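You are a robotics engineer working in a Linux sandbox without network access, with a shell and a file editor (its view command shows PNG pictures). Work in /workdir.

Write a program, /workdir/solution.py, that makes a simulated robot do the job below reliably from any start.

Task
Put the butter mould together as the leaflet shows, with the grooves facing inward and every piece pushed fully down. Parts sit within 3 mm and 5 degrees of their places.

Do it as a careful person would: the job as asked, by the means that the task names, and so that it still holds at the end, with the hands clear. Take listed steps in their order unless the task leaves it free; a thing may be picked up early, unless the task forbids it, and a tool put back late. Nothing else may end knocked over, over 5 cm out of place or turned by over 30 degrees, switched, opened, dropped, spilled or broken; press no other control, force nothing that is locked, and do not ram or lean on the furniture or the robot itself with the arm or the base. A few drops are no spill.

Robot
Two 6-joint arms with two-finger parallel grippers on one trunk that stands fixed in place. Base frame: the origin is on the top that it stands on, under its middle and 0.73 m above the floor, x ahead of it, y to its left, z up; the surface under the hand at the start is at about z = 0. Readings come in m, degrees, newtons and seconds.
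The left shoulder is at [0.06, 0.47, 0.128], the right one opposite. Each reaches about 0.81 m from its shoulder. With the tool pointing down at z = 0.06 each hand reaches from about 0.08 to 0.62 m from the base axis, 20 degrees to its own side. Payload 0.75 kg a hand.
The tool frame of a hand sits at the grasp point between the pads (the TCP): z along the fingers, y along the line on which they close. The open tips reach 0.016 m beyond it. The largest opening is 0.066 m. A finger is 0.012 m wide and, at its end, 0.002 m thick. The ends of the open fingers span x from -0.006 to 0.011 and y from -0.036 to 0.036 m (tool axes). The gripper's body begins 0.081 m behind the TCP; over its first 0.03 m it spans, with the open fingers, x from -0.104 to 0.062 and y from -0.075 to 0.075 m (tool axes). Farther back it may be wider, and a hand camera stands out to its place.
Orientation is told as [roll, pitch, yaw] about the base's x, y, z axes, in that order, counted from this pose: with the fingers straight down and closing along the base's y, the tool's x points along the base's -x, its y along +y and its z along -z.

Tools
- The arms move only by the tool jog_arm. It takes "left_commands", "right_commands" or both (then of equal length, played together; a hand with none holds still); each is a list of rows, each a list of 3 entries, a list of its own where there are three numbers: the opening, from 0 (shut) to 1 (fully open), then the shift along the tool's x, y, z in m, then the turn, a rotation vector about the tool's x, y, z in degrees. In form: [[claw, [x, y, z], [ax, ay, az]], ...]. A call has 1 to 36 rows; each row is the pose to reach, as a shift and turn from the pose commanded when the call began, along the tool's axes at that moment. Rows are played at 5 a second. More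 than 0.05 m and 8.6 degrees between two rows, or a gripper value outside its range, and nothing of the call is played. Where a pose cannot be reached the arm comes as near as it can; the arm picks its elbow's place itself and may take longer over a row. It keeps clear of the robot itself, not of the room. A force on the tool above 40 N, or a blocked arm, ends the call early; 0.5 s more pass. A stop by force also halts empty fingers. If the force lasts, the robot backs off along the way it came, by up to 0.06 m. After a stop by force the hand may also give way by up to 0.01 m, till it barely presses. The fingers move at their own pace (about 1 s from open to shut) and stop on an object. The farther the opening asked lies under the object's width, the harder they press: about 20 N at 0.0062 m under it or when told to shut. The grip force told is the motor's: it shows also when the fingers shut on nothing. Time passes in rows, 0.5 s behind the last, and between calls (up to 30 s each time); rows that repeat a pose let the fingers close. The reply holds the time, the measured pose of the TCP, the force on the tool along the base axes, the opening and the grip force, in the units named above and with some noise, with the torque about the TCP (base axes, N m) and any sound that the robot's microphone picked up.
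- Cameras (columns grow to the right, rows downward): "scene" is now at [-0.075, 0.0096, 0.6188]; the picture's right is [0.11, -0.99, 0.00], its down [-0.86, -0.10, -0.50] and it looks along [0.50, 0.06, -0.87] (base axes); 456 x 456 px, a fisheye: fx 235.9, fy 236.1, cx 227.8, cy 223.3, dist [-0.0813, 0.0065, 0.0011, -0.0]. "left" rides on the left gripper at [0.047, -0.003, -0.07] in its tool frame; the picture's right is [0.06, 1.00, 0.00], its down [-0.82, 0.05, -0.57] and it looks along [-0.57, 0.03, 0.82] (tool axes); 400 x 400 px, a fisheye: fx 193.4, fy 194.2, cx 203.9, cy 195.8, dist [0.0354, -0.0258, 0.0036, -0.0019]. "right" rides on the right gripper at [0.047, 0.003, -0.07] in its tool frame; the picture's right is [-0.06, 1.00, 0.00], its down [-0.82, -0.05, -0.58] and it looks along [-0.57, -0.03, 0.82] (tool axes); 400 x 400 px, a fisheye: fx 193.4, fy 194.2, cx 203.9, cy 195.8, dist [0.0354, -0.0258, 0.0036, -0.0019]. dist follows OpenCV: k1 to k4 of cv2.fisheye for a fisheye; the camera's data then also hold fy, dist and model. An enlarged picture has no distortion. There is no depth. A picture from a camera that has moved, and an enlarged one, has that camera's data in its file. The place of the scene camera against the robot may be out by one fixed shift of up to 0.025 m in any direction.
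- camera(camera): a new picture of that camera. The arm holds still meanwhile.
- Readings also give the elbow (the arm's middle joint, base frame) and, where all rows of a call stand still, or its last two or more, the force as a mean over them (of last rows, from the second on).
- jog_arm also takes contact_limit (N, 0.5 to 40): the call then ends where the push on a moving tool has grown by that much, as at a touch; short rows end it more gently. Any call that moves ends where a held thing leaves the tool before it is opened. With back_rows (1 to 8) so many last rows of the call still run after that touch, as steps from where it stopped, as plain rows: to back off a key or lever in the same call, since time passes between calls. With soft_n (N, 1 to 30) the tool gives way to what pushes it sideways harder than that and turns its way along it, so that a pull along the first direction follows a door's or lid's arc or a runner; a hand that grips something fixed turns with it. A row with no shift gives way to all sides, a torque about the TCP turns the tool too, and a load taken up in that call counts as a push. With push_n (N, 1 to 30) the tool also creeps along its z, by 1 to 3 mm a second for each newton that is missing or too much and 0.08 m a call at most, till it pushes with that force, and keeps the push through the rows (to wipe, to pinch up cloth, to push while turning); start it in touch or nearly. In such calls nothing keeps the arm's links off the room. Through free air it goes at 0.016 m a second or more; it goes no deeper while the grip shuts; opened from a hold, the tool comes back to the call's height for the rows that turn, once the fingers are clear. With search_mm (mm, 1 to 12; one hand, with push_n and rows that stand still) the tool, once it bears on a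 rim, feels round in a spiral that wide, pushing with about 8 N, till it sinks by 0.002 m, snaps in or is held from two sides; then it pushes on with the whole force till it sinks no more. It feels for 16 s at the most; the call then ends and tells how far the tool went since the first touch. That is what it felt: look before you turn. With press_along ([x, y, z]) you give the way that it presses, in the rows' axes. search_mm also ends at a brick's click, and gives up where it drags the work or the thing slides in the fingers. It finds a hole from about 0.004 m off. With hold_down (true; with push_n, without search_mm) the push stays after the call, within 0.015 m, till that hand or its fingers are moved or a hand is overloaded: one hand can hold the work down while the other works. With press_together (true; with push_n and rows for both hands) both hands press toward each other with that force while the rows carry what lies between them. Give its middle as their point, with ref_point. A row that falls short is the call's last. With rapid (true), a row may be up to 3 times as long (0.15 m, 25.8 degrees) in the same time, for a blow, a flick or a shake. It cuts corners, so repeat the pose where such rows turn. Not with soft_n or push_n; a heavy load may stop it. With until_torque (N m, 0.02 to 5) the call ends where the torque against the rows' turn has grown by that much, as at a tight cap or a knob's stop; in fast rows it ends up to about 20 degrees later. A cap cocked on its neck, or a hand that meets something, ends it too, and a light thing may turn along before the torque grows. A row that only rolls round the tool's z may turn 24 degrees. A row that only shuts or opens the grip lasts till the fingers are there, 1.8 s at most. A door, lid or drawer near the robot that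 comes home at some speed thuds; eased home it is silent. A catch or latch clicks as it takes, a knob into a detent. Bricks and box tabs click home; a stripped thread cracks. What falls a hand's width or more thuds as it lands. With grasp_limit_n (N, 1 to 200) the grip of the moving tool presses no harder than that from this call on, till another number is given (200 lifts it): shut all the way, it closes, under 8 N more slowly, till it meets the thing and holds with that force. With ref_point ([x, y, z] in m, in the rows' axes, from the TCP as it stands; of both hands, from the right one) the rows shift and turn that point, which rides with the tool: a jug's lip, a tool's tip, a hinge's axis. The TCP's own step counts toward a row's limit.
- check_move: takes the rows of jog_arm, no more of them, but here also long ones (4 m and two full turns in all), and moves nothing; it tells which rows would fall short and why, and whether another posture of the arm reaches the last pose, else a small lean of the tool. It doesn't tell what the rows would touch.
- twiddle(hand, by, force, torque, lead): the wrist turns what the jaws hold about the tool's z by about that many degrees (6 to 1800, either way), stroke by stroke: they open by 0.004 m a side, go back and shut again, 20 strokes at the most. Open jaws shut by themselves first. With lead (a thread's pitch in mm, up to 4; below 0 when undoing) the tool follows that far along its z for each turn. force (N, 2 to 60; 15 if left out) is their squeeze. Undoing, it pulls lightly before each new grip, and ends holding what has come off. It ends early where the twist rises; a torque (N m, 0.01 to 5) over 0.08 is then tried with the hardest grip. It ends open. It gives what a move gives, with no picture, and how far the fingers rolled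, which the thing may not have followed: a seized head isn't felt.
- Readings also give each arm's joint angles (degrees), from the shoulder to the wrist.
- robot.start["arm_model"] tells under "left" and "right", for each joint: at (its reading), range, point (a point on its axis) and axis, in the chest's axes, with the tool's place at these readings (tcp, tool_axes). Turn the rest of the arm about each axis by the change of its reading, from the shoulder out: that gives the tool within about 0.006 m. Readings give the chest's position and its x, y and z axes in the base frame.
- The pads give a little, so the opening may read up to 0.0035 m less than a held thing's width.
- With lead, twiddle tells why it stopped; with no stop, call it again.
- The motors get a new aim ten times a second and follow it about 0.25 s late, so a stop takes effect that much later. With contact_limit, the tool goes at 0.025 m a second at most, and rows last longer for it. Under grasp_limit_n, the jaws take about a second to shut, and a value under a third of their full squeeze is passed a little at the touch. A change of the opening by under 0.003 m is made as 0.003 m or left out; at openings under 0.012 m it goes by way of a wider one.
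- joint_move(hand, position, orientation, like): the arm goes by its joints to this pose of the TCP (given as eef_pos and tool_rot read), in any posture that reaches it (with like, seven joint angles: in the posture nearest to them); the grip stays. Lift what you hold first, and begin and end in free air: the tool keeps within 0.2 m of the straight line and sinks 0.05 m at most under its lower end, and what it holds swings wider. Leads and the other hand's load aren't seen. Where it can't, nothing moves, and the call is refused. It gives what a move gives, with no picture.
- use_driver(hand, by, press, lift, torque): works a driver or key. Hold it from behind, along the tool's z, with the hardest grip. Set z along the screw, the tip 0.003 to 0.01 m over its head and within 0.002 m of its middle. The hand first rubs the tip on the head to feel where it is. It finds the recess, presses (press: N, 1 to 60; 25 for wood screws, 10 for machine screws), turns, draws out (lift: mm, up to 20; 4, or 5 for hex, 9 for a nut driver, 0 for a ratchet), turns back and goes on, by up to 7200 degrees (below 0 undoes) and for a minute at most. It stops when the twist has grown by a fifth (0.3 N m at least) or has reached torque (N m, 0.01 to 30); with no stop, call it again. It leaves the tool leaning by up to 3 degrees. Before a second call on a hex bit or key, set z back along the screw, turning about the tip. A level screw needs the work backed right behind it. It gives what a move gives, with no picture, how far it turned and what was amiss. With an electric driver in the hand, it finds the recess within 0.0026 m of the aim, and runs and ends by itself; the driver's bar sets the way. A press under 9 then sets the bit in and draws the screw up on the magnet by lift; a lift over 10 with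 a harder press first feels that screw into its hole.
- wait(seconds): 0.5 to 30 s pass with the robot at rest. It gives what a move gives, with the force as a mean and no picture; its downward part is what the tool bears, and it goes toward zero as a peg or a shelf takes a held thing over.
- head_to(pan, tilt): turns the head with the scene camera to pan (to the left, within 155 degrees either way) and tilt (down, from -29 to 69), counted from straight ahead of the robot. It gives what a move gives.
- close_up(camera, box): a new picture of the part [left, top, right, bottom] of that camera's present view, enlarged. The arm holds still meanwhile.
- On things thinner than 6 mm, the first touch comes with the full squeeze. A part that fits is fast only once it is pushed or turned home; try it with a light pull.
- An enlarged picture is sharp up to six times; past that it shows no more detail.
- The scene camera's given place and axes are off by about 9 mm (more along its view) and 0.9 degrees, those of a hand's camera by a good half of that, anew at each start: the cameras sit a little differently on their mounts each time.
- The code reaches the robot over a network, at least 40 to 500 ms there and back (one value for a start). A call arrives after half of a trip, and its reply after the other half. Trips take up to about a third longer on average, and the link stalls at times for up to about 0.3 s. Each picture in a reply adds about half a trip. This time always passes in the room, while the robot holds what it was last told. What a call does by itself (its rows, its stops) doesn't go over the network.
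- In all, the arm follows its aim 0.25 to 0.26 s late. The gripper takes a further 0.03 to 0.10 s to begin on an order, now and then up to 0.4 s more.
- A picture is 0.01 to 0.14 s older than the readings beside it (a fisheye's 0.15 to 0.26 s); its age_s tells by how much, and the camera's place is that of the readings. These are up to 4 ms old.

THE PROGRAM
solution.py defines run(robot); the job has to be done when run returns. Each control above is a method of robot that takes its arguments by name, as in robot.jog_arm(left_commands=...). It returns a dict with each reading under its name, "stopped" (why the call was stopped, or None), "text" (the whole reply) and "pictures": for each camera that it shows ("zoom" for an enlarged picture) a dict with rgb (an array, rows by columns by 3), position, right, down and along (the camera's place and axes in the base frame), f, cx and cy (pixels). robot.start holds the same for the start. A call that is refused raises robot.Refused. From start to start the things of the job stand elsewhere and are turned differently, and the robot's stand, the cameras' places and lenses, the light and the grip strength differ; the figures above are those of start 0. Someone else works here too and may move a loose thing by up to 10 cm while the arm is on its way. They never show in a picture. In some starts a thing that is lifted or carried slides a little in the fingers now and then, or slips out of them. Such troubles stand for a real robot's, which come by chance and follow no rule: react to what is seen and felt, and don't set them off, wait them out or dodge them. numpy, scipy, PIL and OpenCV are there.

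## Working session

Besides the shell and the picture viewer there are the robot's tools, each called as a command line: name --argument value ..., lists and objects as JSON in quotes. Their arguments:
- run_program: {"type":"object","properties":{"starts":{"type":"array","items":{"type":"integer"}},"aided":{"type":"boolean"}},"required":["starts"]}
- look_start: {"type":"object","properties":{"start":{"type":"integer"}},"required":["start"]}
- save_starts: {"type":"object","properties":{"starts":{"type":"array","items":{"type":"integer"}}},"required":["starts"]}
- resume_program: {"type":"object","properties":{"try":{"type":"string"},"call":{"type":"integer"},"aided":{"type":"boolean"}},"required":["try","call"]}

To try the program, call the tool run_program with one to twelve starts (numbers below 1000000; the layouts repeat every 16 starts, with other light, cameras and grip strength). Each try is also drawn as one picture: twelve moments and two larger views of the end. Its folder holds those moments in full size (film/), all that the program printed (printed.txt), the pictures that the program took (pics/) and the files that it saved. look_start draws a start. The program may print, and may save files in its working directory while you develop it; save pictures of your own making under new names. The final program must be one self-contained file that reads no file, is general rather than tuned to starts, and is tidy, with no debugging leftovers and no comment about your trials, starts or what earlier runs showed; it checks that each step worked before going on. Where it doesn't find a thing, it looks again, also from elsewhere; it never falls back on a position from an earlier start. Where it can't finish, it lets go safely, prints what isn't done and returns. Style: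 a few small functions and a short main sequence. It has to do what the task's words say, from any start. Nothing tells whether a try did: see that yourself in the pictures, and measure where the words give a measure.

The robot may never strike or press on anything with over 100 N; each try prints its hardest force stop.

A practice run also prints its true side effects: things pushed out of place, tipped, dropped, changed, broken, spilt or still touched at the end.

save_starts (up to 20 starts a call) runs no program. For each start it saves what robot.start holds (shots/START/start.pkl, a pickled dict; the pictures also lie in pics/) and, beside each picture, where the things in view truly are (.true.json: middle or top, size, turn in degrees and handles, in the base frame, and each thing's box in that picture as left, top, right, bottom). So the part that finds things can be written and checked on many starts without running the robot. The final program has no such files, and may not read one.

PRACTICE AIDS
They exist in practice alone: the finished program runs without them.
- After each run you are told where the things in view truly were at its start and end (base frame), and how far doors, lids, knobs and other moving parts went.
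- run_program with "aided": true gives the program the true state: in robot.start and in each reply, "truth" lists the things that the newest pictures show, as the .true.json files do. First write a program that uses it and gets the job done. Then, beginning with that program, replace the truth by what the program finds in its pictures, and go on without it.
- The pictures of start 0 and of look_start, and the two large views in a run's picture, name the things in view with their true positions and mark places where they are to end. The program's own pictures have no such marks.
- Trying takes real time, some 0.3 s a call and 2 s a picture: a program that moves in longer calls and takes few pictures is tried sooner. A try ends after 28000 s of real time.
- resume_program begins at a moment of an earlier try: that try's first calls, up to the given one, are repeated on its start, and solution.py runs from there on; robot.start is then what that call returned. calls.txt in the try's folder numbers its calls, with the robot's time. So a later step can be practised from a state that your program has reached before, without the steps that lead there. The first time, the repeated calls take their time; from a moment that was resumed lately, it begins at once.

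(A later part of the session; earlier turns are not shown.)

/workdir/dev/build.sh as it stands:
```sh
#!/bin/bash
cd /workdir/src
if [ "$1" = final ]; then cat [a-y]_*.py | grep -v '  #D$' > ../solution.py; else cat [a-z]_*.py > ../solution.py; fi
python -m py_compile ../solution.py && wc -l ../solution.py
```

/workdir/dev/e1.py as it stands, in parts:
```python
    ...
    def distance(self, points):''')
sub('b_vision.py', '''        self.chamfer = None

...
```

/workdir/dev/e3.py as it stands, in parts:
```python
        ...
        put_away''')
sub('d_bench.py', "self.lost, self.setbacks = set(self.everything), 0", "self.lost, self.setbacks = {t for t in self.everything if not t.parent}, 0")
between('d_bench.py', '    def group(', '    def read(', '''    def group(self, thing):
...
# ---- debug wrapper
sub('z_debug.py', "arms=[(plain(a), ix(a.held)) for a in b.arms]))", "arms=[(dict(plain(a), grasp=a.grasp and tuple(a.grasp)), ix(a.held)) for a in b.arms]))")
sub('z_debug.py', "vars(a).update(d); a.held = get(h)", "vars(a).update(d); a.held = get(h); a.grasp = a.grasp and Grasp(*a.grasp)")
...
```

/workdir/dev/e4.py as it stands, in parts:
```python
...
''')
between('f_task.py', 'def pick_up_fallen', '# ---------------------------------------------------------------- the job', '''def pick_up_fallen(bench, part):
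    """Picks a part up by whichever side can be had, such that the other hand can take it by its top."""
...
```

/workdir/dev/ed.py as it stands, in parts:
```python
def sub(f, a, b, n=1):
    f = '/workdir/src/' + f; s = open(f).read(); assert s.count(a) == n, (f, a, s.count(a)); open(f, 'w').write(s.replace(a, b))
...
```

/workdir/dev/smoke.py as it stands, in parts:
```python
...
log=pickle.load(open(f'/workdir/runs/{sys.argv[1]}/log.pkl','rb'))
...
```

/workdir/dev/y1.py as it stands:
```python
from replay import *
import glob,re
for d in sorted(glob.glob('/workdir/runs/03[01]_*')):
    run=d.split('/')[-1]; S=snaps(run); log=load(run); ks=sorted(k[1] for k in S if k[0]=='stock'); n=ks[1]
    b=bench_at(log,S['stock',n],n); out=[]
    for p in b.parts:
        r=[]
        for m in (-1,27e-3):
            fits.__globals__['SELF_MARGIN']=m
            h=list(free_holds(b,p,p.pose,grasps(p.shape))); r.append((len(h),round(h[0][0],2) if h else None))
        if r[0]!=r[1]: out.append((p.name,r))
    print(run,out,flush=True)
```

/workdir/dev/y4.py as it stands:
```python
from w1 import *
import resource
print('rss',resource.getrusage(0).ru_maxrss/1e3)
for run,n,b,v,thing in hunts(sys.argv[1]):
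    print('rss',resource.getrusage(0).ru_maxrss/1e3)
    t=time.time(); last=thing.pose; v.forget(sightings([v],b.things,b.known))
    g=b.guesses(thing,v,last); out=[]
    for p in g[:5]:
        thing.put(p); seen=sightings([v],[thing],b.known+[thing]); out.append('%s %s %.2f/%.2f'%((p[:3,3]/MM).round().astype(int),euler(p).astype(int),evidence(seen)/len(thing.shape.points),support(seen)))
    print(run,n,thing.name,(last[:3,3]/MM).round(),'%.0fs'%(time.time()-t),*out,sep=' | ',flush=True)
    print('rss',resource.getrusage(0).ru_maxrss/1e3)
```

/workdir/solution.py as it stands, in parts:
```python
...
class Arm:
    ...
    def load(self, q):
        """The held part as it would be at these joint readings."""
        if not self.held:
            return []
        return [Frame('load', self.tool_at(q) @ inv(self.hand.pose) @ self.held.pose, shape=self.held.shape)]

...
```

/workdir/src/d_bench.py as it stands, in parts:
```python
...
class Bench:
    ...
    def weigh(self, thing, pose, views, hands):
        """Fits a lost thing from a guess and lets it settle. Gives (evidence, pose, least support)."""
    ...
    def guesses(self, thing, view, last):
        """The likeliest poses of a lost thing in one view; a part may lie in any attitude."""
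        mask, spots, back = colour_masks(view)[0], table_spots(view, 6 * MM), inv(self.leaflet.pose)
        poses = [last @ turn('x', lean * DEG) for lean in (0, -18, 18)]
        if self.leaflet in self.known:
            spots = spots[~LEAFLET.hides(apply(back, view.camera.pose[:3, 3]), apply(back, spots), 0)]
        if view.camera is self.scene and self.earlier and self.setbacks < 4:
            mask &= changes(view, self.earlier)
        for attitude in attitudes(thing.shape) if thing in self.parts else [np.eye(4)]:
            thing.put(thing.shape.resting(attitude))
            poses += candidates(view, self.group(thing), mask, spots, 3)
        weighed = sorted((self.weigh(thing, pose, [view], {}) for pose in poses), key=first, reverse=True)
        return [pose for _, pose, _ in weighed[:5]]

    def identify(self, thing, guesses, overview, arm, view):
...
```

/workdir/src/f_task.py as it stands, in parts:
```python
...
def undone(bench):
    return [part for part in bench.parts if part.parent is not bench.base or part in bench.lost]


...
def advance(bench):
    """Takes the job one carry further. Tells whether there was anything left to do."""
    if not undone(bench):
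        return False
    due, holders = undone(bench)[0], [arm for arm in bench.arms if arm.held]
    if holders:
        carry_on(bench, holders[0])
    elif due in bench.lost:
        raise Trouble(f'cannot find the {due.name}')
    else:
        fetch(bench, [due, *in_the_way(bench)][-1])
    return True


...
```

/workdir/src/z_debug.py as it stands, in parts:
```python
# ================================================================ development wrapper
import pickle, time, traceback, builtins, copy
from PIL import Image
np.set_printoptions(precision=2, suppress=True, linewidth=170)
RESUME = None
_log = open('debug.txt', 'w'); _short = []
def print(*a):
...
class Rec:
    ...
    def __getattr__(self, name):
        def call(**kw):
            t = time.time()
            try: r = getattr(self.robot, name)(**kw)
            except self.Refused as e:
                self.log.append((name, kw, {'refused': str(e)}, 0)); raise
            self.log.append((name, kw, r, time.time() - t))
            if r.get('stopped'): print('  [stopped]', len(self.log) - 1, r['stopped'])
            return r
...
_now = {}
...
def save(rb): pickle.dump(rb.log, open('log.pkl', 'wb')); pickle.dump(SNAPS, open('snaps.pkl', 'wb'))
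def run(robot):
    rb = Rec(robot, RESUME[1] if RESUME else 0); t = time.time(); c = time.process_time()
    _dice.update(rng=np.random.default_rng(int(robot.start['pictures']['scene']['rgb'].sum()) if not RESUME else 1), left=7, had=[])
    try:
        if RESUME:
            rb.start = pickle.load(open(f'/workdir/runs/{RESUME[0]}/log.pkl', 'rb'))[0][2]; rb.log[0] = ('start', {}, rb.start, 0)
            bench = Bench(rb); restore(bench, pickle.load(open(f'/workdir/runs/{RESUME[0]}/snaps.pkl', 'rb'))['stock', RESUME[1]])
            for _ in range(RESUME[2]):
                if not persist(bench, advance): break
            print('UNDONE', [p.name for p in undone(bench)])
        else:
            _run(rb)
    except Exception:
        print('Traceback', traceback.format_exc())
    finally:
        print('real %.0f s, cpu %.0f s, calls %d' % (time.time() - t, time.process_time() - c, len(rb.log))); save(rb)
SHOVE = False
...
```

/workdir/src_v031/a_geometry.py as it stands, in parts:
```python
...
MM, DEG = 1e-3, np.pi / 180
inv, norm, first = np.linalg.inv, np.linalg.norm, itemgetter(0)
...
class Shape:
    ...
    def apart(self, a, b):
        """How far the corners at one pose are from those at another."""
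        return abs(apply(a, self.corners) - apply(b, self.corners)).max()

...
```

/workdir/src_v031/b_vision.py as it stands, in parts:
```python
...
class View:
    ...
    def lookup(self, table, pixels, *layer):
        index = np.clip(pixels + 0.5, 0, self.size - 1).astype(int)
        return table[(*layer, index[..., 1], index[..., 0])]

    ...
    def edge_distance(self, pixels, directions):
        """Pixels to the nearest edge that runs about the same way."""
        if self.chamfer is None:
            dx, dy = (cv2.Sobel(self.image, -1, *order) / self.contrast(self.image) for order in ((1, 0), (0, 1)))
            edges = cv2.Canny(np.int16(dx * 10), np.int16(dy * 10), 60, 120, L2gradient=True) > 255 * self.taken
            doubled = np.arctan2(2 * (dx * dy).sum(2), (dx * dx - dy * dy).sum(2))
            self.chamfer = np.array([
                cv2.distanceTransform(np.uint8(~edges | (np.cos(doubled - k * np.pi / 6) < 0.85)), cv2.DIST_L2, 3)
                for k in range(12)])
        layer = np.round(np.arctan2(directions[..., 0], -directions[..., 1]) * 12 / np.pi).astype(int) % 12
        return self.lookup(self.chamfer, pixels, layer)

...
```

View /tmp/r.png

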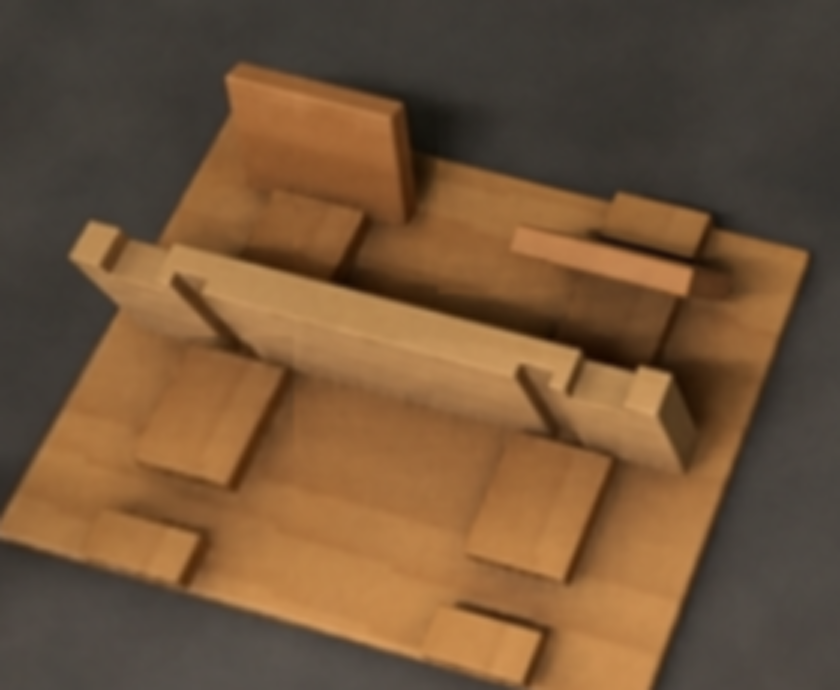

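```bash
cd /workdir/dev; python - <<'E'
from ed import *
sub('d_bench.py','''        weighed = sorted((self.weigh(thing, pose, [view], {}) for pose in poses), key=first, reverse=True)
        return [pose for _, pose, _ in weighed[:5]]
''','''        weighed = [self.weigh(thing, pose, [view], {}) for pose in poses]
        weighed.sort(key=lambda w: -w[0] * (2 if norm((w[1] - last)[:3, 3]) < 15 * MM else 1))
        ranked = [pose for _, pose, _ in weighed]
        return [a for i, a in enumerate(ranked) if all(thing.shape.apart(a, b) > 2 * MM for b in ranked[:i])][:5]
''')
sub('b_vision.py','''            self.chamfer = np.array([
                cv2.distanceTransform(np.uint8(~edges | (np.cos(doubled - k * np.pi / 6) < 0.85)), cv2.DIST_L2, 3)
                for k in range(12)])
''','''            blank = (np.uint8(~edges | (np.cos(doubled - k * np.pi / 6) < 0.85)) for k in range(12))
            self.chamfer = np.array([cv2.convertScaleAbs(cv2.distanceTransform(b, cv2.DIST_L2, 3), alpha=24)
                                     for b in blank])
''')
sub('b_vision.py','return self.lookup(self.chamfer, pixels, layer)','return self.lookup(self.chamfer, pixels, layer) / np.float32(24)')
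E
./build.sh;  OMP_NUM_THREADS=1 python y4.py 035_start66; cat smoke.py; cat lib.py
```

```text
1791 ../solution.py
rss 90.732
rss 270.392
035_start66 | 117 | end board | [198. 155.   6.] | 71s | [ 228 -180   87] [157  49 -97] 0.38/0.78 | [ 212 -142   56] [-23  49 -97] 0.37/0.79 | [193 150  17] [  20   -1 -106] 0.18/0.90 | [ 225 -138   87] [-147   40  111] 0.36/0.79 | [ 238 -146   67] [-41  65  88] 0.36/0.73
rss 304.444
rss 359.4
035_start66 | 134 | end board | [229. 270.   6.] | 73s | [227 272   6] [ -24   -1 -104] 0.31/0.81 | [ 212 -142   56] [-23  50 -96] 0.44/0.79 | [ 228 -180   87] [157  49 -97] 0.42/0.77 | [ 211 -142   56] [-25  48 -99] 0.42/0.78 | [ 212 -117   79] [123  71  70] 0.38/0.76
rss 360.468
"""runs solution.py against a logged try as far as the calls agree"""
import sys,os,pickle,runpy
os.makedirs('/tmp/smoke',exist_ok=True); os.chdir('/tmp/smoke')
log=pickle.load(open(f'/workdir/runs/{sys.argv[1]}/log.pkl','rb'))
class Done(BaseException): pass
class Player:
    Refused=KeyError
    start=log[0][2]; n=0
    def __getattr__(s,name):
        def call(**kw):
            for k in range(s.n+1,min(len(log),s.n+12,int(sys.argv[2]))):
                if log[k][0]==name and log[k][1].get('camera')==kw.get('camera'): s.n=k; return log[k][2]
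            raise Done(s.n)
        return call
try: runpy.run_path('/workdir/solution.py')['run'](Player())
except Done as d: print('replayed to',d)
import glob,sys
sys.path.insert(0,'/workdir/dev')
from tl import *
for _f in sorted(glob.glob('/workdir/src/[a-y]_*.py')): exec(compile(open(_f).read(),_f,'exec'))
np.set_printoptions(precision=3,suppress=True,linewidth=170)
def survey_log(s): return load(f"{'011' if s<8 else '012'}_start{s}")
def overlay(view,seen,scale=2):
    im=(255*(np.clip(view.image,0,255)/255)**0.75).astype(np.uint8)
    im=cv2.resize(im,None,fx=scale,fy=scale,interpolation=cv2.INTER_CUBIC)
    for s in seen:
        if s.view is not view: continue
        _,_,off,noise=s.errors(3)
        for q,o,n in zip(s.now()[1],off,noise):
            cv2.circle(im,tuple(np.round(((q+.5)*scale-.5)*16).astype(int)),12,(0,255,0) if abs(o)<2*n else (255,0,255),-1,cv2.LINE_AA,4)
    return im
def campose(p):
    T=np.eye(4); u,s,vt=np.linalg.svd(np.c_[p['right'],p['down'],p['along']]); T[:3,:3]=u@vt; T[:3,3]=p['position']; return T
def mkview(cam,p): return View(cam,p['rgb'],p['f'],(p['cx'],p['cy']))
def readpose(r,h):
    T=shift(*r[h+'_eef_pos']); T[:3,:3]=Rotation.from_euler('xyz',r[h+'_tool_rot'],degrees=True).as_matrix()@np.diag([-1.,1,-1]); return T
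def tpose(t): return shift(*t['centre'][:2],t['foot_top_z'][0])@turn('z',t['yaw']*DEG)
import json
class Fake:
    def __init__(s,log): s.start=log[0][2]
def truth_bench(s,log):
    b=Bench(Fake(log)); T={}
    for c in ('scene','left','right'):
        for t in json.load(open(f'/workdir/shots/{s%16}/pics/000_{c}.true.json'))['things']: T[t['name'],tuple(t['centre'])]=t
    get=lambda n:[t for (k,_),t in T.items() if k==n]
    b.base.put(tpose(get('mould base')[0])); b.rack.put(tpose(get('draining rack')[0])); b.presser.put(tpose(get('butter presser')[0]))
    for y,t in zip(b.yokes,get('mould yoke')): y.put(tpose(t)@turn('z',np.pi/2))
    b.lost={b.leaflet}; return b
```

```bash
cd /workdir/dev; python - <<'E'
from ed import *
sub('f_task.py','''    due, holders = undone(bench)[0], [arm for arm in bench.arms if arm.held]
''','''    alike = [part for part in undone(bench) if part.shape is undone(bench)[0].shape]
    due, holders = alike[0 if bench.setbacks < 5 else -1], [arm for arm in bench.arms if arm.held]
''')
sub('z_debug.py','RESUME = None',"RESUME = ('035_start66', 105, 3)")
E
./build.sh; sed -i 's/for m in (-1,27e-3):/for m in (0,1):/; s/fits.__globals__\[.SELF_MARGIN.\]=m/fits.__globals__["clear_of_feet"]=COF if m else (lambda *a:True)/; s/^import glob,re/import glob,re\nCOF=clear_of_feet/' y1.py; OMP_NUM_THREADS=1 python y1.py | sed 's/np.float64//g'
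```

```text
1792 ../solution.py
030_start42 []
030_start43 [('long board', [(45, (0.02)), (43, (0.02))])]
030_start44 [('long board', [(54, (0.02)), (52, (0.02))]), ('yoke', [(45, (0.02)), (42, (0.02))])]
030_start45 []
030_start46 [('yoke', [(68, (0.02)), (26, (0.07))])]
030_start47 [('long board', [(47, (0.02)), (45, (0.02))])]
030_start48 [('long board', [(58, (0.02)), (43, (0.02))])]
030_start49 [('long board', [(55, (0.02)), (53, (0.02))])]
031_start50 [('long board', [(42, (0.02)), (39, (0.02))]), ('long board', [(61, (0.02)), (59, (0.02))]), ('yoke', [(64, (0.02)), (56, (0.02))]), ('presser', [(100, (0.02)), (97, (0.02))])]
031_start51 [('long board', [(55, (0.02)), (38, (0.02))])]
031_start52 [('long board', [(52, (0.02)), (46, (0.02))])]
031_start53 [('long board', [(58, (0.02)), (56, (0.02))]), ('yoke', [(69, (0.02)), (43, (0.02))])]
031_start54 []
031_start55 []
031_start56 []
031_start57 [('long board', [(58, (0.02)), (55, (0.02))])]
```

resume_program --try "035_start66" --call 105

```text
start 66: the program ran to its end; ended at 420 s after 237 calls; force stops 0; side effects: none; picture: runs/036_start66/film.png
truly, at the start (base frame, m): mould base middle [0.236, -0.158, 0.017], turned -55.0 degrees; long mould board middle [0.151, 0.229, 0.036], turned -110.0 degrees; end board middle [0.187, 0.152, 0.032], turned -110.0 degrees; mould yoke middle [0.447, -0.417, 0.026], turned 71.0 degrees; long mould board middle [0.094, 0.249, 0.036], turned -110.0 degrees; end board middle [0.227, 0.265, 0.032], turned -110.0 degrees; mould yoke middle [0.01, -0.293, 0.026], turned -66.0 degrees; butter presser middle [0.227, -0.37, 0.025], turned 2.0 degrees; leaflet middle [0.507, -0.123, 0.133], turned -84.0 degrees; draining rack middle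 [0.151, 0.229, 0.008], turned -110.0 degrees
truly, at the end (base frame, m): mould base middle [0.236, -0.158, 0.017], turned -55.0 degrees; long mould board middle [0.208, -0.178, 0.05], turned 125.0 degrees; end board middle [0.201, 0.157, 0.031], turned -105.0 degrees; mould yoke middle [0.447, -0.417, 0.026], turned 71.0 degrees; long mould board middle [0.264, -0.138, 0.05], turned -55.0 degrees; end board middle [0.27, -0.207, 0.054], turned -144.0 degrees; mould yoke middle [0.01, -0.293, 0.026], turned -66.0 degrees; butter presser middle [0.227, -0.37, 0.025], turned 2.0 degrees; leaflet middle [0.507, -0.123, 0.133], turned -84.0 degrees; draining rack middle [0.166, 0.229, 0.008], turned -105.0 degrees
UNDONE ['end board', 'yoke', 'yoke', 'presser']
real 542 s, cpu 278 s, calls 343
```

```bash
cd /workdir/runs; grep -v "^  *arrive\|^  down\|^    look" 036_start66/debug.txt | cut -c1-250 | head -50
```

```text
stock 105
    survey 111: scene l 171/0.98 b 864/0.78 r 849/0.60 p 312/0.92 y 301/0.75 y 300/0.89 l 435/0.84 l 371/0.80 lost ['end board', 'end board'] [('rack', array([16.29,  0.6 , -0.  , -0.  ,  0.  ,  4.39]))]
HUNT 117 end board
    guesses scene 122 s [198.0, 152.0, 7.0, 20.0, -1.0, -106.0] [243.0, -153.0, 64.0, -54.0, 70.0, 73.0]
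IDENT 122 True [201. 153.   7.] [-23.   0.  75.] bottom 5.1 scene e 119/0.82 | left e 157/0.86 merit 0.50
HUNT 124 end board
    guesses scene 120 s [227.0, 270.0, 11.0, -18.0, 1.0, -105.0] [210.0, -114.0, 81.0, 137.0, 66.0, 85.0]
IDENT 129 True [227. 271.   7.] [ -22.    0. -105.] bottom 5.2 scene e 169/0.72 | left e 156/0.74 merit 0.45
PLAN long board left 2.11 tilt 30 [ 0.2  -0.18  0.02]
  pick [ -0.23  -2.45 -30.56   0.48  -0.18  -0.32]
  pick [ 0.56  0.04 -0.24 -0.4   0.04  0.07]
  closed 0.0133 30.7 [ 1.67  0.29  1.   -0.5   0.06  0.19]
  lifted 0.9811320754716981 [-3.41 -0.23 -0.89  0.35 -0.18 -0.3 ]
  hover [-5.37 -1.86 18.33 -0.46  0.55 -0.15] goal [-0. -0.  0. -0. -0.  0.]
  hover [ 0.23  0.74  1.83 -0.36  0.26 -0.12] goal [ 0.  0.  0.  0. -0.  0.]
  seat [-3.    0.04  4.57  0.09  2.35  0.2 ]
  hover [-3.25  0.37  4.4  -0.04  1.97 -0.1 ] goal [ 0.5  -0.01  0.    0.    0.   -0.  ]
  hover [ 1.34  0.16 -2.78 -0.44 -0.33  0.04] goal [ 0.5  -0.01 -0.   -0.   -0.    0.  ]
  seat [ 0.89  0.17  4.53 -0.26 -2.35  0.02]
  hover [ 0.43  0.49  6.62 -0.29 -2.52 -0.33] goal [ 0.28 -0.05  0.    0.   -0.    0.  ]
  seat [-0.3  -0.41  0.46  0.05 -0.09  0.2 ]
  released [-0.24 -0.36  0.37 -0.21 -0.09  0.22]
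stock 236
    survey 242: scene l 171/0.98 b 625/0.87 r 839/0.80 p 312/0.91 y 301/0.71 y 300/0.92 e 119/0.91 e 169/0.76 l 272/0.93 l 371/0.82 lost [] []
PLAN end board left 0.41 tilt 0 [ 0.16  0.03 -0.  ]
  pick [ -0.34  -1.06 -37.48  -0.75  -0.3   -0.06]
  pick [-1.87  0.67  7.26 -0.21  0.66 -0.44]
  pick [ 0.13 -0.34  0.77 -0.01 -0.51  0.05]
  closed 0.0088 31.2 [-1.08  0.04 -0.15  0.01 -0.48 -0.  ]
  lifted 0.8987341772151899 [ 1.39  0.03  0.09 -0.18  0.32 -0.08]
  lifted 0.9 [ 1.33  0.03  0.1  -0.16  0.17 -0.15]
stock 280
    survey 284: scene l 171/0.98 b 625/0.85 r 917/0.79 p 312/0.91 y 301/0.73 y 300/0.92 e 119/0.89 e 190/0.95 l 272/0.93 l 371/0.82 lost [] []
PLAN end board right 0.18 tilt 0 [ 0.26 -0.21  0.03]
  pick [ -1.21   8.45 -26.41   0.05   0.21  -0.24]
  pick [ 0.29 -1.64  1.81 -0.03  0.32 -0.08]
  closed 0.0088 31.2 [-0.78 -0.1  -0.18 -0.17  0.33 -0.25]
  lifted 0.9357798165137615 [ 0.19 -0.17  0.06  0.33 -0.47  0.02]
  hover [-0.9  -0.14 20.73  0.5  -0.01 -0.86] goal [-0.65  0.16 -0.    0.    0.    0.41]
  hover [ 0.64  0.23 -1.23  0.16 -0.27  0.24] goal [-0.6   0.3  -0.    0.   -0.    0.28]
  seat [ 0.62 -0.01  0.3  -0.4   0.72  0.59]
  released [ 0.46  1.56 -0.09  2.25 -0.11  0.98]
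UNDONE ['end board', 'yoke', 'yoke', 'presser']
real 542 s, cpu 278 s, calls 343
```

```bash
cd /workdir/dev; python - <<'E'
from ed import *
sub('z_debug.py',"RESUME = ('035_start66', 105, 3)",'RESUME = None')
sub('z_debug.py','''            self.log.append((name, kw, r, time.time() - t))
''','''            entry = (name, kw, r, time.time() - t)
            if r.get('pictures'):
                pickle.dump((len(self.log), entry), _stream); _stream.flush(); entry = (name, kw, {k: v for k, v in r.items() if k != 'pictures'}, entry[3])
            self.log.append(entry)
''')
sub('z_debug.py',"_log = open('debug.txt', 'w');","_stream = open('stream.pkl', 'wb'); _log = open('debug.txt', 'w');")
sub('z_debug.py','''def run(robot):
    rb = Rec''','''def gather(rb):
    import os
    _now.clear(); f = open('stream.pkl', 'rb')
    while f.peek(1): n, entry = pickle.load(f); rb.log[n] = entry
    os.remove('stream.pkl')
def run(robot):
    rb = Rec''')
sub('z_debug.py',"len(rb.log))); save(rb)","len(rb.log)), 'MB %.0f' % (resource.getrusage(0).ru_maxrss / 1e3)); gather(rb); save(rb)")
sub('z_debug.py',"import pickle, time,","import resource, pickle, time,")
E
./build.sh; OMP_NUM_THREADS=1 timeout 500 python smoke.py 027_start26 60 2>&1 | tail -5 | cut -c1-200; ls -la /tmp/smoke/*.pkl; grep -n "^DROP\|^MOVE\|^SHOVE\|^RESUME" ../solution.py; cat sum.py
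```

```text
1800 ../solution.py
real 10 s, cpu 10 s, calls 60 MB 386
replayed to 59
-rw-r--r-- 1 agent agent 16739689 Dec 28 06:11 /tmp/smoke/log.pkl
-rw-r--r-- 1 agent agent    65071 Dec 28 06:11 /tmp/smoke/snaps.pkl
1650:RESUME = None
1743:DROP = 0
1780:SHOVE = False
1787:MOVE = 0
import sys,glob,re
nums=lambda t:[float(x) for x in re.findall(r'-?\d+\.\d*',t)]
for d in sorted(glob.glob('/workdir/runs/%s_start%s'%(sys.argv[1],sys.argv[2] if len(sys.argv)>2 else '*')),key=lambda d:int(re.findall(r'start(\d+)',d)[0])):
    out=[]
    for l in open(d+'/debug.txt'):
        t=l.strip()
        if t.startswith('PLAN'):
            w=t.split(); i=w.index('tilt'); out.append('|'+w[1][0].upper()+w[i-2][0]+w[i+1]+('(fallen %s)'%w[i+2] if 'fallen' in t else '(relay)' if nums(t)[-1]<.012 else ''))
        elif t.startswith('TROUBLE'): out.append('!'+t[8:60].replace('DROPPED on purpose at','DROP')+'!')
        elif t.startswith('stock'): last=t.split()[1]
        elif t.startswith('HUNT'): out.append('\n   HUNT@%s'%last)
        elif t.startswith('IDENT'): out.append('{'+re.sub(r'\s+',' ',t[6:]).replace('.]',']').replace('. ',' ')+'}')
        elif t.startswith('MEET'): out.append('MEET')
        elif t.startswith('pick'): out.append('p')
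        elif t.startswith('hover'): out.append('h')
        elif t.startswith('seat'): out.append('s' if nums(t)[2]<2.5 else 's(%s)'%' '.join('%.1f'%x for x in nums(t)[:3]))
        elif t.startswith('released'): out.append('R' if max(map(abs,nums(t)[:3]))<2 else 'R(%s)'%' '.join('%.1f'%x for x in nums(t)[:3]))
        elif t.startswith('lifted'):
            m=max(map(abs,nums(t)[1:])); out.append('L%.0f/%.1f'%(m,nums(t)[0]) if m>3.5 or nums(t)[0]<.7 else 'L')
        elif t.startswith(('UNDONE','Traceback','Giving')): out.append(t[:100])
    print(d.split('/')[-1],re.sub(r'(?<=\b[phsRL]) (?=[phsRL]\b)','',' '.join(out)))
```

run_program --starts '[70,71,72,73,74,75,76,77,78,82]'

```text
start 70: the program ran to its end; ended at 608 s after 522 calls; force stops 0; side effects: none; picture: runs/037_start70/film.png
truly, at the start (base frame, m): mould base middle [0.224, -0.048, 0.017], turned -81.0 degrees; long mould board middle [0.283, 0.281, 0.036], turned -118.0 degrees; end board middle [0.308, 0.2, 0.032], turned -118.0 degrees; mould yoke middle [0.2, -0.275, 0.026], turned 55.0 degrees; long mould board middle [0.23, 0.309, 0.036], turned -118.0 degrees; end board middle [0.364, 0.307, 0.032], turned -118.0 degrees; mould yoke middle [0.372, -0.35, 0.026], turned -149.0 degrees; butter presser middle [0.393, -0.151, 0.025], turned 105.0 degrees; draining rack middle [0.283, 0.281, 0.008], turned -118.0 degrees; leaflet middle [0.591, -0.076, 0.133], turned -87.0 degrees
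truly, at the end (base frame, m): mould base middle [0.224, -0.048, 0.017], turned -81.0 degrees; long mould board middle [0.258, -0.042, 0.05], turned -81.0 degrees; end board middle [0.233, -0.108, 0.054], turned -170.0 degrees; mould yoke middle [0.236, -0.128, 0.071], turned 99.0 degrees; long mould board middle [0.19, -0.053, 0.05], turned 99.0 degrees; end board middle [0.215, 0.011, 0.054], turned 9.0 degrees; mould yoke middle [0.211, 0.032, 0.071], turned -80.0 degrees; butter presser middle [0.224, -0.048, 0.093], turned 99.0 degrees; draining rack middle [0.283, 0.282, 0.008], turned -118.0 degrees
UNDONE The mould is put together.
real 654 s, cpu 93 s, calls 523 MB 312

start 71: the program ran to its end; ended at 660 s after 628 calls; force stops 0; side effects: none; picture: runs/037_start71/film.png
truly, at the start (base frame, m): mould base middle [0.414, 0.084, 0.017], turned -82.0 degrees; long mould board middle [0.356, 0.374, 0.036], turned -78.0 degrees; end board middle [0.426, 0.327, 0.032], turned -78.0 degrees; mould yoke middle [0.263, -0.013, 0.026], turned 176.0 degrees; long mould board middle [0.297, 0.362, 0.036], turned -78.0 degrees; end board middle [0.402, 0.445, 0.032], turned -78.0 degrees; mould yoke middle [0.18, 0.062, 0.026], turned -173.0 degrees; butter presser middle [0.458, -0.208, 0.025], turned -180.0 degrees; draining rack middle [0.356, 0.374, 0.008], turned -78.0 degrees; leaflet middle [0.639, 0.104, 0.133], turned -93.0 degrees
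truly, at the end (base frame, m): mould base middle [0.414, 0.084, 0.017], turned -82.0 degrees; long mould board middle [0.448, 0.089, 0.05], turned -82.0 degrees; end board middle [0.422, 0.025, 0.054], turned 8.0 degrees; mould yoke middle [0.426, 0.004, 0.071], turned 99.0 degrees; long mould board middle [0.379, 0.078, 0.05], turned 98.0 degrees; end board middle [0.405, 0.143, 0.054], turned 9.0 degrees; mould yoke middle [0.402, 0.164, 0.071], turned 99.0 degrees; butter presser middle [0.415, 0.084, 0.093], turned -82.0 degrees; draining rack middle [0.356, 0.374, 0.008], turned -78.0 degrees
TROUBLE something is in the way of the right hand
UNDONE The mould is put together.
real 777 s, cpu 115 s, calls 629 MB 322

start 72: the program ran to its end; ended at 723 s after 537 calls; force stops 0; side effects: none; picture: runs/037_start72/film.png
truly, at the start (base frame, m): mould base middle [0.297, -0.034, 0.017], turned -86.0 degrees; long mould board middle [0.241, 0.301, 0.036], turned -104.0 degrees; end board middle [0.284, 0.228, 0.032], turned -104.0 degrees; mould yoke middle [0.187, -0.272, 0.026], turned 74.0 degrees; long mould board middle [0.183, 0.316, 0.036], turned -104.0 degrees; end board middle [0.314, 0.344, 0.032], turned -104.0 degrees; mould yoke middle [0.453, -0.058, 0.026], turned -39.0 degrees; butter presser middle [0.433, -0.242, 0.025], turned 171.0 degrees; leaflet middle [0.635, 0.047, 0.133], turned -91.0 degrees; draining rack middle [0.241, 0.301, 0.008], turned -104.0 degrees
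truly, at the end (base frame, m): mould base middle [0.297, -0.034, 0.017], turned -86.0 degrees; long mould board middle [0.331, -0.032, 0.05], turned -86.0 degrees; end board middle [0.3, -0.094, 0.054], turned 3.0 degrees; mould yoke middle [0.301, -0.115, 0.071], turned 94.0 degrees; long mould board middle [0.262, -0.036, 0.05], turned 93.0 degrees; end board middle [0.293, 0.026, 0.054], turned 4.0 degrees; mould yoke middle [0.293, 0.046, 0.071], turned -87.0 degrees; butter presser middle [0.296, -0.034, 0.093], turned -87.0 degrees; draining rack middle [0.24, 0.301, 0.008], turned -105.0 degrees
UNDONE The mould is put together.
real 734 s, cpu 93 s, calls 538 MB 320

start 73: the program ran to its end; ended at 616 s after 490 calls; force stops 0; side effects: none; picture: runs/037_start73/film.png
truly, at the start (base frame, m): mould base middle [0.348, 0.119, 0.017], turned 93.0 degrees; long mould board middle [0.292, 0.414, 0.036], turned -110.0 degrees; end board middle [0.327, 0.337, 0.032], turned -110.0 degrees; mould yoke middle [0.186, -0.062, 0.026], turned -107.0 degrees; long mould board middle [0.235, 0.435, 0.036], turned -110.0 degrees; end board middle [0.369, 0.45, 0.032], turned -110.0 degrees; mould yoke middle [0.26, -0.187, 0.026], turned -159.0 degrees; butter presser middle [0.417, -0.172, 0.025], turned 35.0 degrees; draining rack middle [0.292, 0.414, 0.008], turned -110.0 degrees
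truly, at the end (base frame, m): mould base middle [0.348, 0.119, 0.017], turned 93.0 degrees; long mould board middle [0.382, 0.121, 0.05], turned -87.0 degrees; end board middle [0.351, 0.059, 0.054], turned 3.0 degrees; mould yoke middle [0.343, 0.2, 0.071], turned -87.0 degrees; long mould board middle [0.313, 0.117, 0.05], turned 93.0 degrees; end board middle [0.345, 0.179, 0.054], turned -177.0 degrees; mould yoke middle [0.352, 0.039, 0.071], turned 93.0 degrees; butter presser middle [0.348, 0.119, 0.093], turned 93.0 degrees; draining rack middle [0.292, 0.414, 0.008], turned -110.0 degrees
UNDONE The mould is put together.
real 663 s, cpu 89 s, calls 491 MB 282

start 74: the program ran to its end; ended at 956 s after 720 calls; force stops 0; side effects: none; picture: runs/037_start74/film.png
truly, at the start (base frame, m): mould base middle [0.236, 0.034, 0.017], turned 37.0 degrees; long mould board middle [0.406, 0.369, 0.036], turned -88.0 degrees; end board middle [0.469, 0.311, 0.032], turned -88.0 degrees; mould yoke middle [0.246, -0.196, 0.026], turned -83.0 degrees; long mould board middle [0.346, 0.366, 0.036], turned -88.0 degrees; end board middle [0.464, 0.431, 0.032], turned -88.0 degrees; mould yoke middle [0.444, 0.035, 0.026], turned 155.0 degrees; butter presser middle [0.535, -0.281, 0.025], turned -92.0 degrees; draining rack middle [0.406, 0.369, 0.008], turned -88.0 degrees; leaflet middle [0.625, 0.042, 0.133], turned -91.0 degrees
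truly, at the end (base frame, m): mould base middle [0.236, 0.034, 0.017], turned 38.0 degrees; long mould board middle [0.258, 0.008, 0.05], turned -143.0 degrees; end board middle [0.189, -0.002, 0.054], turned -52.0 degrees; mould yoke middle [0.172, -0.015, 0.071], turned 38.0 degrees; long mould board middle [0.215, 0.062, 0.05], turned 38.0 degrees; end board middle [0.284, 0.07, 0.054], turned 128.0 degrees; mould yoke middle [0.3, 0.084, 0.071], turned -142.0 degrees; butter presser middle [0.237, 0.034, 0.093], turned 37.0 degrees; draining rack middle [0.405, 0.369, 0.008], turned -87.0 degrees
TROUBLE left arm stopped: stopped in row 5 (left hand): the held thi
TROUBLE the fingers do not get round the yoke
TROUBLE left arm stopped: stopped (left hand): the held thing left t
TROUBLE left arm refused to move: it found no way there; nothing mov
TROUBLE the presser is not where it was expected
UNDONE The mould is put together.
real 1010 s, cpu 165 s, calls 721 MB 337

start 75: the program ran to its end; ended at 533 s after 517 calls; force stops 0; side effects: none; picture: runs/037_start75/film.png
truly, at the start (base frame, m): mould base middle [0.253, 0.053, 0.017], turned -16.0 degrees; long mould board middle [0.318, 0.38, 0.036], turned -60.0 degrees; end board middle [0.4, 0.358, 0.032], turned -60.0 degrees; mould yoke middle [0.13, -0.118, 0.026], turned -48.0 degrees; long mould board middle [0.266, 0.35, 0.036], turned -60.0 degrees; end board middle [0.34, 0.462, 0.032], turned -60.0 degrees; mould yoke middle [0.369, -0.144, 0.026], turned -153.0 degrees; butter presser middle [0.351, -0.28, 0.025], turned -11.0 degrees; draining rack middle [0.318, 0.38, 0.008], turned -60.0 degrees; leaflet middle [0.618, 0.143, 0.133], turned -97.0 degrees
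truly, at the end (base frame, m): mould base middle [0.253, 0.053, 0.017], turned -16.0 degrees; long mould board middle [0.243, 0.02, 0.05], turned 164.0 degrees; end board middle [0.31, 0.037, 0.054], turned -106.0 degrees; mould yoke middle [0.175, 0.075, 0.071], turned -16.0 degrees; long mould board middle [0.262, 0.086, 0.05], turned -16.0 degrees; end board middle [0.195, 0.069, 0.054], turned -106.0 degrees; mould yoke middle [0.331, 0.031, 0.071], turned 164.0 degrees; butter presser middle [0.253, 0.053, 0.093], turned 165.0 degrees; draining rack middle [0.318, 0.38, 0.008], turned -60.0 degrees
UNDONE The mould is put together.
real 644 s, cpu 98 s, calls 518 MB 290

start 76: the program ran to its end; ended at 640 s after 561 calls; force stops 0; side effects: none; picture: runs/037_start76/film.png
truly, at the start (base frame, m): mould base middle [0.216, 0.031, 0.017], turned -14.0 degrees; long mould board middle [0.309, 0.344, 0.036], turned -76.0 degrees; end board middle [0.381, 0.3, 0.032], turned -76.0 degrees; mould yoke middle [0.234, -0.121, 0.026], turned 88.0 degrees; long mould board middle [0.25, 0.329, 0.036], turned -76.0 degrees; end board middle [0.352, 0.416, 0.032], turned -76.0 degrees; mould yoke middle [0.194, -0.279, 0.026], turned -12.0 degrees; butter presser middle [0.515, -0.224, 0.025], turned -64.0 degrees; draining rack middle [0.309, 0.344, 0.008], turned -76.0 degrees; leaflet middle [0.552, 0.127, 0.133], turned -89.0 degrees
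truly, at the end (base frame, m): mould base middle [0.216, 0.031, 0.017], turned -14.0 degrees; long mould board middle [0.208, -0.003, 0.05], turned 166.0 degrees; end board middle [0.274, 0.017, 0.054], turned -104.0 degrees; mould yoke middle [0.295, 0.011, 0.071], turned 165.0 degrees; long mould board middle [0.225, 0.065, 0.05], turned -14.0 degrees; end board middle [0.158, 0.046, 0.054], turned -104.0 degrees; mould yoke middle [0.138, 0.05, 0.071], turned -15.0 degrees; butter presser middle [0.217, 0.031, 0.093], turned -15.0 degrees; draining rack middle [0.309, 0.344, 0.008], turned -76.0 degrees
UNDONE The mould is put together.
real 735 s, cpu 104 s, calls 562 MB 285

start 77: the program ran to its end; ended at 496 s after 484 calls; force stops 0; side effects: none; picture: runs/037_start77/film.png
truly, at the start (base frame, m): mould base middle [0.3, 0.026, 0.017], turned 3.0 degrees; long mould board middle [0.255, 0.308, 0.036], turned -112.0 degrees; end board middle [0.289, 0.23, 0.032], turned -112.0 degrees; mould yoke middle [0.149, -0.174, 0.026], turned -52.0 degrees; long mould board middle [0.2, 0.331, 0.036], turned -112.0 degrees; end board middle [0.334, 0.342, 0.032], turned -112.0 degrees; mould yoke middle [0.305, -0.199, 0.026], turned -30.0 degrees; butter presser middle [0.4, -0.344, 0.025], turned 173.0 degrees; draining rack middle [0.255, 0.308, 0.008], turned -112.0 degrees; leaflet middle [0.595, 0.005, 0.133], turned -92.0 degrees
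truly, at the end (base frame, m): mould base middle [0.3, 0.026, 0.017], turned 3.0 degrees; long mould board middle [0.302, -0.008, 0.05], turned -177.0 degrees; end board middle [0.36, 0.03, 0.054], turned -87.0 degrees; mould yoke middle [0.22, 0.022, 0.071], turned 3.0 degrees; long mould board middle [0.299, 0.061, 0.05], turned 3.0 degrees; end board middle [0.24, 0.023, 0.054], turned 93.0 degrees; mould yoke middle [0.381, 0.031, 0.071], turned -177.0 degrees; butter presser middle [0.3, 0.028, 0.093], turned -177.0 degrees; draining rack middle [0.255, 0.309, 0.008], turned -112.0 degrees
UNDONE The mould is put together.
real 587 s, cpu 86 s, calls 485 MB 293

start 78: the program ran to its end; ended at 573 s after 522 calls; force stops 0; side effects: none; picture: runs/037_start78/film.png
truly, at the start (base frame, m): mould base middle [0.302, -0.046, 0.017], turned -103.0 degrees; long mould board middle [0.351, 0.243, 0.036], turned -89.0 degrees; end board middle [0.413, 0.185, 0.032], turned -89.0 degrees; mould yoke middle [0.135, -0.131, 0.026], turned -134.0 degrees; long mould board middle [0.291, 0.242, 0.036], turned -89.0 degrees; end board middle [0.41, 0.305, 0.032], turned -89.0 degrees; mould yoke middle [0.174, -0.355, 0.026], turned 30.0 degrees; butter presser middle [0.488, -0.345, 0.025], turned 4.0 degrees; draining rack middle [0.351, 0.243, 0.008], turned -89.0 degrees; leaflet middle [0.606, -0.047, 0.133], turned -87.0 degrees
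truly, at the end (base frame, m): mould base middle [0.302, -0.046, 0.017], turned -103.0 degrees; long mould board middle [0.336, -0.054, 0.05], turned -103.0 degrees; end board middle [0.289, -0.105, 0.054], turned -13.0 degrees; mould yoke middle [0.284, -0.126, 0.071], turned 77.0 degrees; long mould board middle [0.268, -0.039, 0.05], turned 77.0 degrees; end board middle [0.315, 0.012, 0.054], turned -13.0 degrees; mould yoke middle [0.32, 0.032, 0.071], turned 77.0 degrees; butter presser middle [0.303, -0.047, 0.093], turned 77.0 degrees; draining rack middle [0.351, 0.243, 0.008], turned -89.0 degrees
UNDONE The mould is put together.
real 655 s, cpu 92 s, calls 523 MB 280

start 82: the program ran to its end; ended at 760 s after 520 calls; force stops 0; side effects: none; picture: runs/037_start82/film.png
truly, at the start (base frame, m): mould base middle [0.236, -0.158, 0.017], turned -55.0 degrees; long mould board middle [0.151, 0.229, 0.036], turned -110.0 degrees; end board middle [0.187, 0.152, 0.032], turned -110.0 degrees; mould yoke middle [0.447, -0.417, 0.026], turned 71.0 degrees; long mould board middle [0.094, 0.249, 0.036], turned -110.0 degrees; end board middle [0.227, 0.265, 0.032], turned -110.0 degrees; mould yoke middle [0.01, -0.293, 0.026], turned -66.0 degrees; butter presser middle [0.227, -0.37, 0.025], turned 2.0 degrees; leaflet middle [0.507, -0.123, 0.133], turned -84.0 degrees; draining rack middle [0.151, 0.229, 0.008], turned -110.0 degrees
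truly, at the end (base frame, m): mould base middle [0.236, -0.158, 0.017], turned -55.0 degrees; long mould board middle [0.208, -0.178, 0.05], turned 125.0 degrees; end board middle [0.202, -0.109, 0.054], turned -144.0 degrees; mould yoke middle [0.19, -0.091, 0.071], turned 125.0 degrees; long mould board middle [0.265, -0.137, 0.05], turned -55.0 degrees; end board middle [0.271, -0.207, 0.054], turned -144.0 degrees; mould yoke middle [0.284, -0.224, 0.071], turned 126.0 degrees; butter presser middle [0.237, -0.157, 0.093], turned -54.0 degrees; draining rack middle [0.153, 0.228, 0.008], turned -109.0 degrees; leaflet middle [0.507, -0.123, 0.133], turned -84.0 degrees
UNDONE The mould is put together.
real 759 s, cpu 91 s, calls 521 MB 294
```

```bash
cd /workdir/dev; python sum.py 037 | cut -c1-900; grep -B14 -A3 "TROUBLE something" ../runs/037_start71/debug.txt | cut -c1-200;  grep -B8 "TROUBLE the fingers\|TROUBLE left arm ref" ../runs/037_start74/debug.txt | cut -c1-200
```

```text
037_start70 |Ll10 pp L4/1.0 hhsR |Ll10 ppLhhsR |El0 ppLhhsR |El0(relay) ppLL |Er0 ppLhhsR |Yr0 ppLhhsR |Yr0 ppLhhsR |Pr0 ppLhhsR UNDONE The mould is put together.
037_start71 |Ll0 ppLhhsR |Ll10 ppLhhs(0.2 0.7 5.8) hsR |El0 ppLhhsR |El20 ppLhhs(3.3 -0.3 51.5) hhs(2.2 -2.3 52.2) hhs(2.5 1.0 50.6) hs(0.6 -2.8 52.2) hhsR |Yl0 ppLhhsR |Yr20 ppLh !something is in the way of the right hand! L |Yr21 hhsR |Pr30 ppLhhsR UNDONE The mould is put together.
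037_start72 |Ll10 ppLhhsR |Ll10 ppLhhsR |El0 ppLhhsR |El0(relay) ppLL |Er0 pp L4/1.0 hhsR |Yr0 pp L7/0.9 hhsR |Yr20 ppLhhsR |Pr0 ppLhhsR UNDONE The mould is put together.
037_start73 |Ll0 ppLhhsR |Ll0 ppLhhsR |El0 ppLhhsR |El0 ppLhhsR |Yr20 ppLhhsR |Yl0 ppLhhsR |Pr30 ppLhhsR UNDONE The mould is put together.
037_start74 |Ll0 pp !left arm stopped: stopped in row 5 (left hand): the ! 
   HUNT@51 {63 True [343 362 5] [ 1 0 -86] bottom 4.4 scene l 398/0.94 | left l 354/0.95 merit 0.70} |Ll0 ppLhhs(-2.7 -0.2 3.8) hhsR |Ll0 ppLhhsR |El0 ppLhhsR |El0 ppLhsR |Yr0 ppLhsR |Yl10 pp !the fingers do not get round the yoke! 
   HUNT@416 {430 True [441 32 -0] [ 0 0 -115] bottom -0.0 scene y 309/0.97 | left y 305/0.90 merit 1.20} |Yl10 pp L4/1.0 !left arm stopped: stopped (left hand): the held thin! 
   HUNT@457 {470 True [456 94 9] [-90 0 82] bottom -0.0 scene y 307/0.87 | left y 311/0.98 merit 1.18} |Yl8(fallen 12) ppL MEET !left arm refused to move: it found no way there; not! L7/0.9 MEET pp L4/1.0 |Yr2(relay) L |Yr30 ppLhhhsR |Pr10 !the presser is not where it was expected! 
   HUNT@647 {660 True [ 440 -254 -1] [ 0 -0 89] bottom -0.0 scene p 299/0.92 | right p 236/1.00 merit 0.76} |Pr10 ppLhhsR UNDONE The mould is put together.
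037_start75 |Ll0 ppLhhsR |Ll0 ppLhhs(-2.1 -0.2 4.2) hsR |El0 ppLhhsR |El0 ppLhhsR |Yr10 pp L6/0.8 hhs(2.2 -0.4 7.5) hhsR |Yr10 ppLhhsR |Pr10 ppLhhsR UNDONE The mould is put together.
037_start76 |Ll0 ppLhhsR |Ll0 ppLhhs(1.7 0.3 4.3) hs(-2.1 0.5 4.4) hs(2.2 0.5 4.4) hhs(-1.3 0.7 7.0) hsR |El0 pp L4/0.9 hhsR |El0 ppLhhsR |Yr10 ppLhhs(-1.2 0.7 7.1) hsR |Yr10 pp L4/0.9 hhsR |Pr10 ppLhhsR UNDONE The mould is put together.
037_start77 |Ll0 ppLhhsR |Ll0 ppLhhsR |El0 ppLhhsR |El10 ppLhhsR |Yr10 ppLhhs(-0.7 -0.5 7.2) hsR |Yr20 pp L5/1.0 hhsR |Pr10 ppLhsR UNDONE The mould is put together.
037_start78 |Ll10 ppLhhsR |Ll20 ppLhhsR |El0 ppLhhsR |El0(relay) ppLL |Er0 ppLhhsR |Yr0 ppLhhsR |Yr20 ppLhhsR |Pr0 ppLhhsR UNDONE The mould is put together.
037_start82 |Ll30 ppLhhsR |Ll30 ppLhhsR |El0(relay) ppLL |Er0 ppLhhsR |Er20 pppLhhsR |Yr0 ppLhhsR(0.5 -2.1 -1.1) |Yr0 ppLhhsR |Pr0 ppLhhsR UNDONE The mould is put together.
stock 453
    survey 458: scene l 142/0.98 b 441/0.88 r 950/0.71 p 319/0.92 y 277/0.94 y 265/0.55 e 108/0.71 e 108/0.82 l 253/0.84 l 216/0.95 lost [] []
PLAN yoke right 1.45 tilt 20 [ 0.43 -0.    0.05]
    look 467: scene y 249/0.93 | right y 115/0.96  moved 
  pick [  0.96   0.36 -29.88   0.06  -0.35  -0.01]
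   arrive 0 [ 1.04 -0.3  -0.3   0.17 -0.21  0.05] 0.74
    look 472: scene y 167/0.92 | right y 112/0.95  moved 
  pick [-1.79  0.77  0.5  -0.19  0.12 -0.05]
  closed 0.0168 33.2 [-2.25  0.51  0.42 -0.28  0.15 -0.02]
  lifted 1.0 [ 2.3  -0.03  0.38  0.15  0.06  0.27]
    look 486: scene b 394/0.95 y 266/0.81 e 110/0.86 e 110/0.95 l 183/0.87 l 164/0.98 | right b 145/0.88 y 43/0.91 e 31/0.94 e 39/0.90 l 172/0.92 y 114/0.87 | left b 229/0.97 y 31/0.74 e 75/0.92 e 40/
  hover [ 2.27 -5.63 13.46 -0.8   0.69 -0.78] goal [-0.45  0.26  0.   -0.   -0.   -0.03]
   arrive 0 [-2.76  2.14  8.59  0.51 -0.63  0.58] 6.43
   arrive 1 [-0.55  0.63  9.67  0.58 -0.42  0.3 ] 4.12
TROUBLE something is in the way of the right hand
stock 494
    survey 499: scene l 142/0.97 b 441/0.90 r 950/0.71 p 319/0.92 y 265/0.58 e 108/0.69 e 108/0.81 l 253/0.86 l 216/0.93 lost [] []
  lifted 0.98 [ 0.39  0.42  1.37 -0.4  -1.26  0.08]
    look 401: scene y 305/0.92 | left y 123/0.98  moved 
  pick [ -1.05  -1.06 -26.08   0.63   0.42  -0.19]
   arrive 0 [ 3.45  2.01 -3.25  0.15  0.09  0.19] 1.61
   arrive 1 [ 0.34  0.62 -3.91  0.35  0.32 -0.26] 1.3
   arrive 2 [ 0.45  0.43 -4.04  0.34  0.24  0.17] 1.36
   arrive 3 [-0.14  0.99 -3.25  0.09  0.45  0.17] 1.07
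    look 412: scene y 259/0.95 | left y 122/0.97  moved 
  pick [ 1.71 -0.64  1.16  0.36 -0.05  0.08]
TROUBLE the fingers do not get round the yoke
--
   arrive 0 [ 3.97  1.68  1.02 -0.21  0.21  0.5 ] 1.53
   arrive 1 [ 0.46  1.78 -4.84  0.3   0.15  0.17] 1.69
   arrive 2 [ 0.47  0.38 -2.45  0.2   0.06  0.02] 0.87
    look 482: scene y 296/0.84 | left y 218/0.88  moved 
  pick [-1.25  0.3   4.4  -0.54  1.22  0.09]
  closed 0.0116 33.1 [ 1.06  0.93  0.61 -0.46  0.89 -0.36]
  lifted 0.9565217391304348 [ 0.07  0.1  -2.72  0.27 -2.58 -0.16]
MEET 4.344640114510797 [-0.    0.    0.05] 0.0 [0.34 0.02 0.18]
TROUBLE left arm refused to move: it found no way there; nothing moved
```

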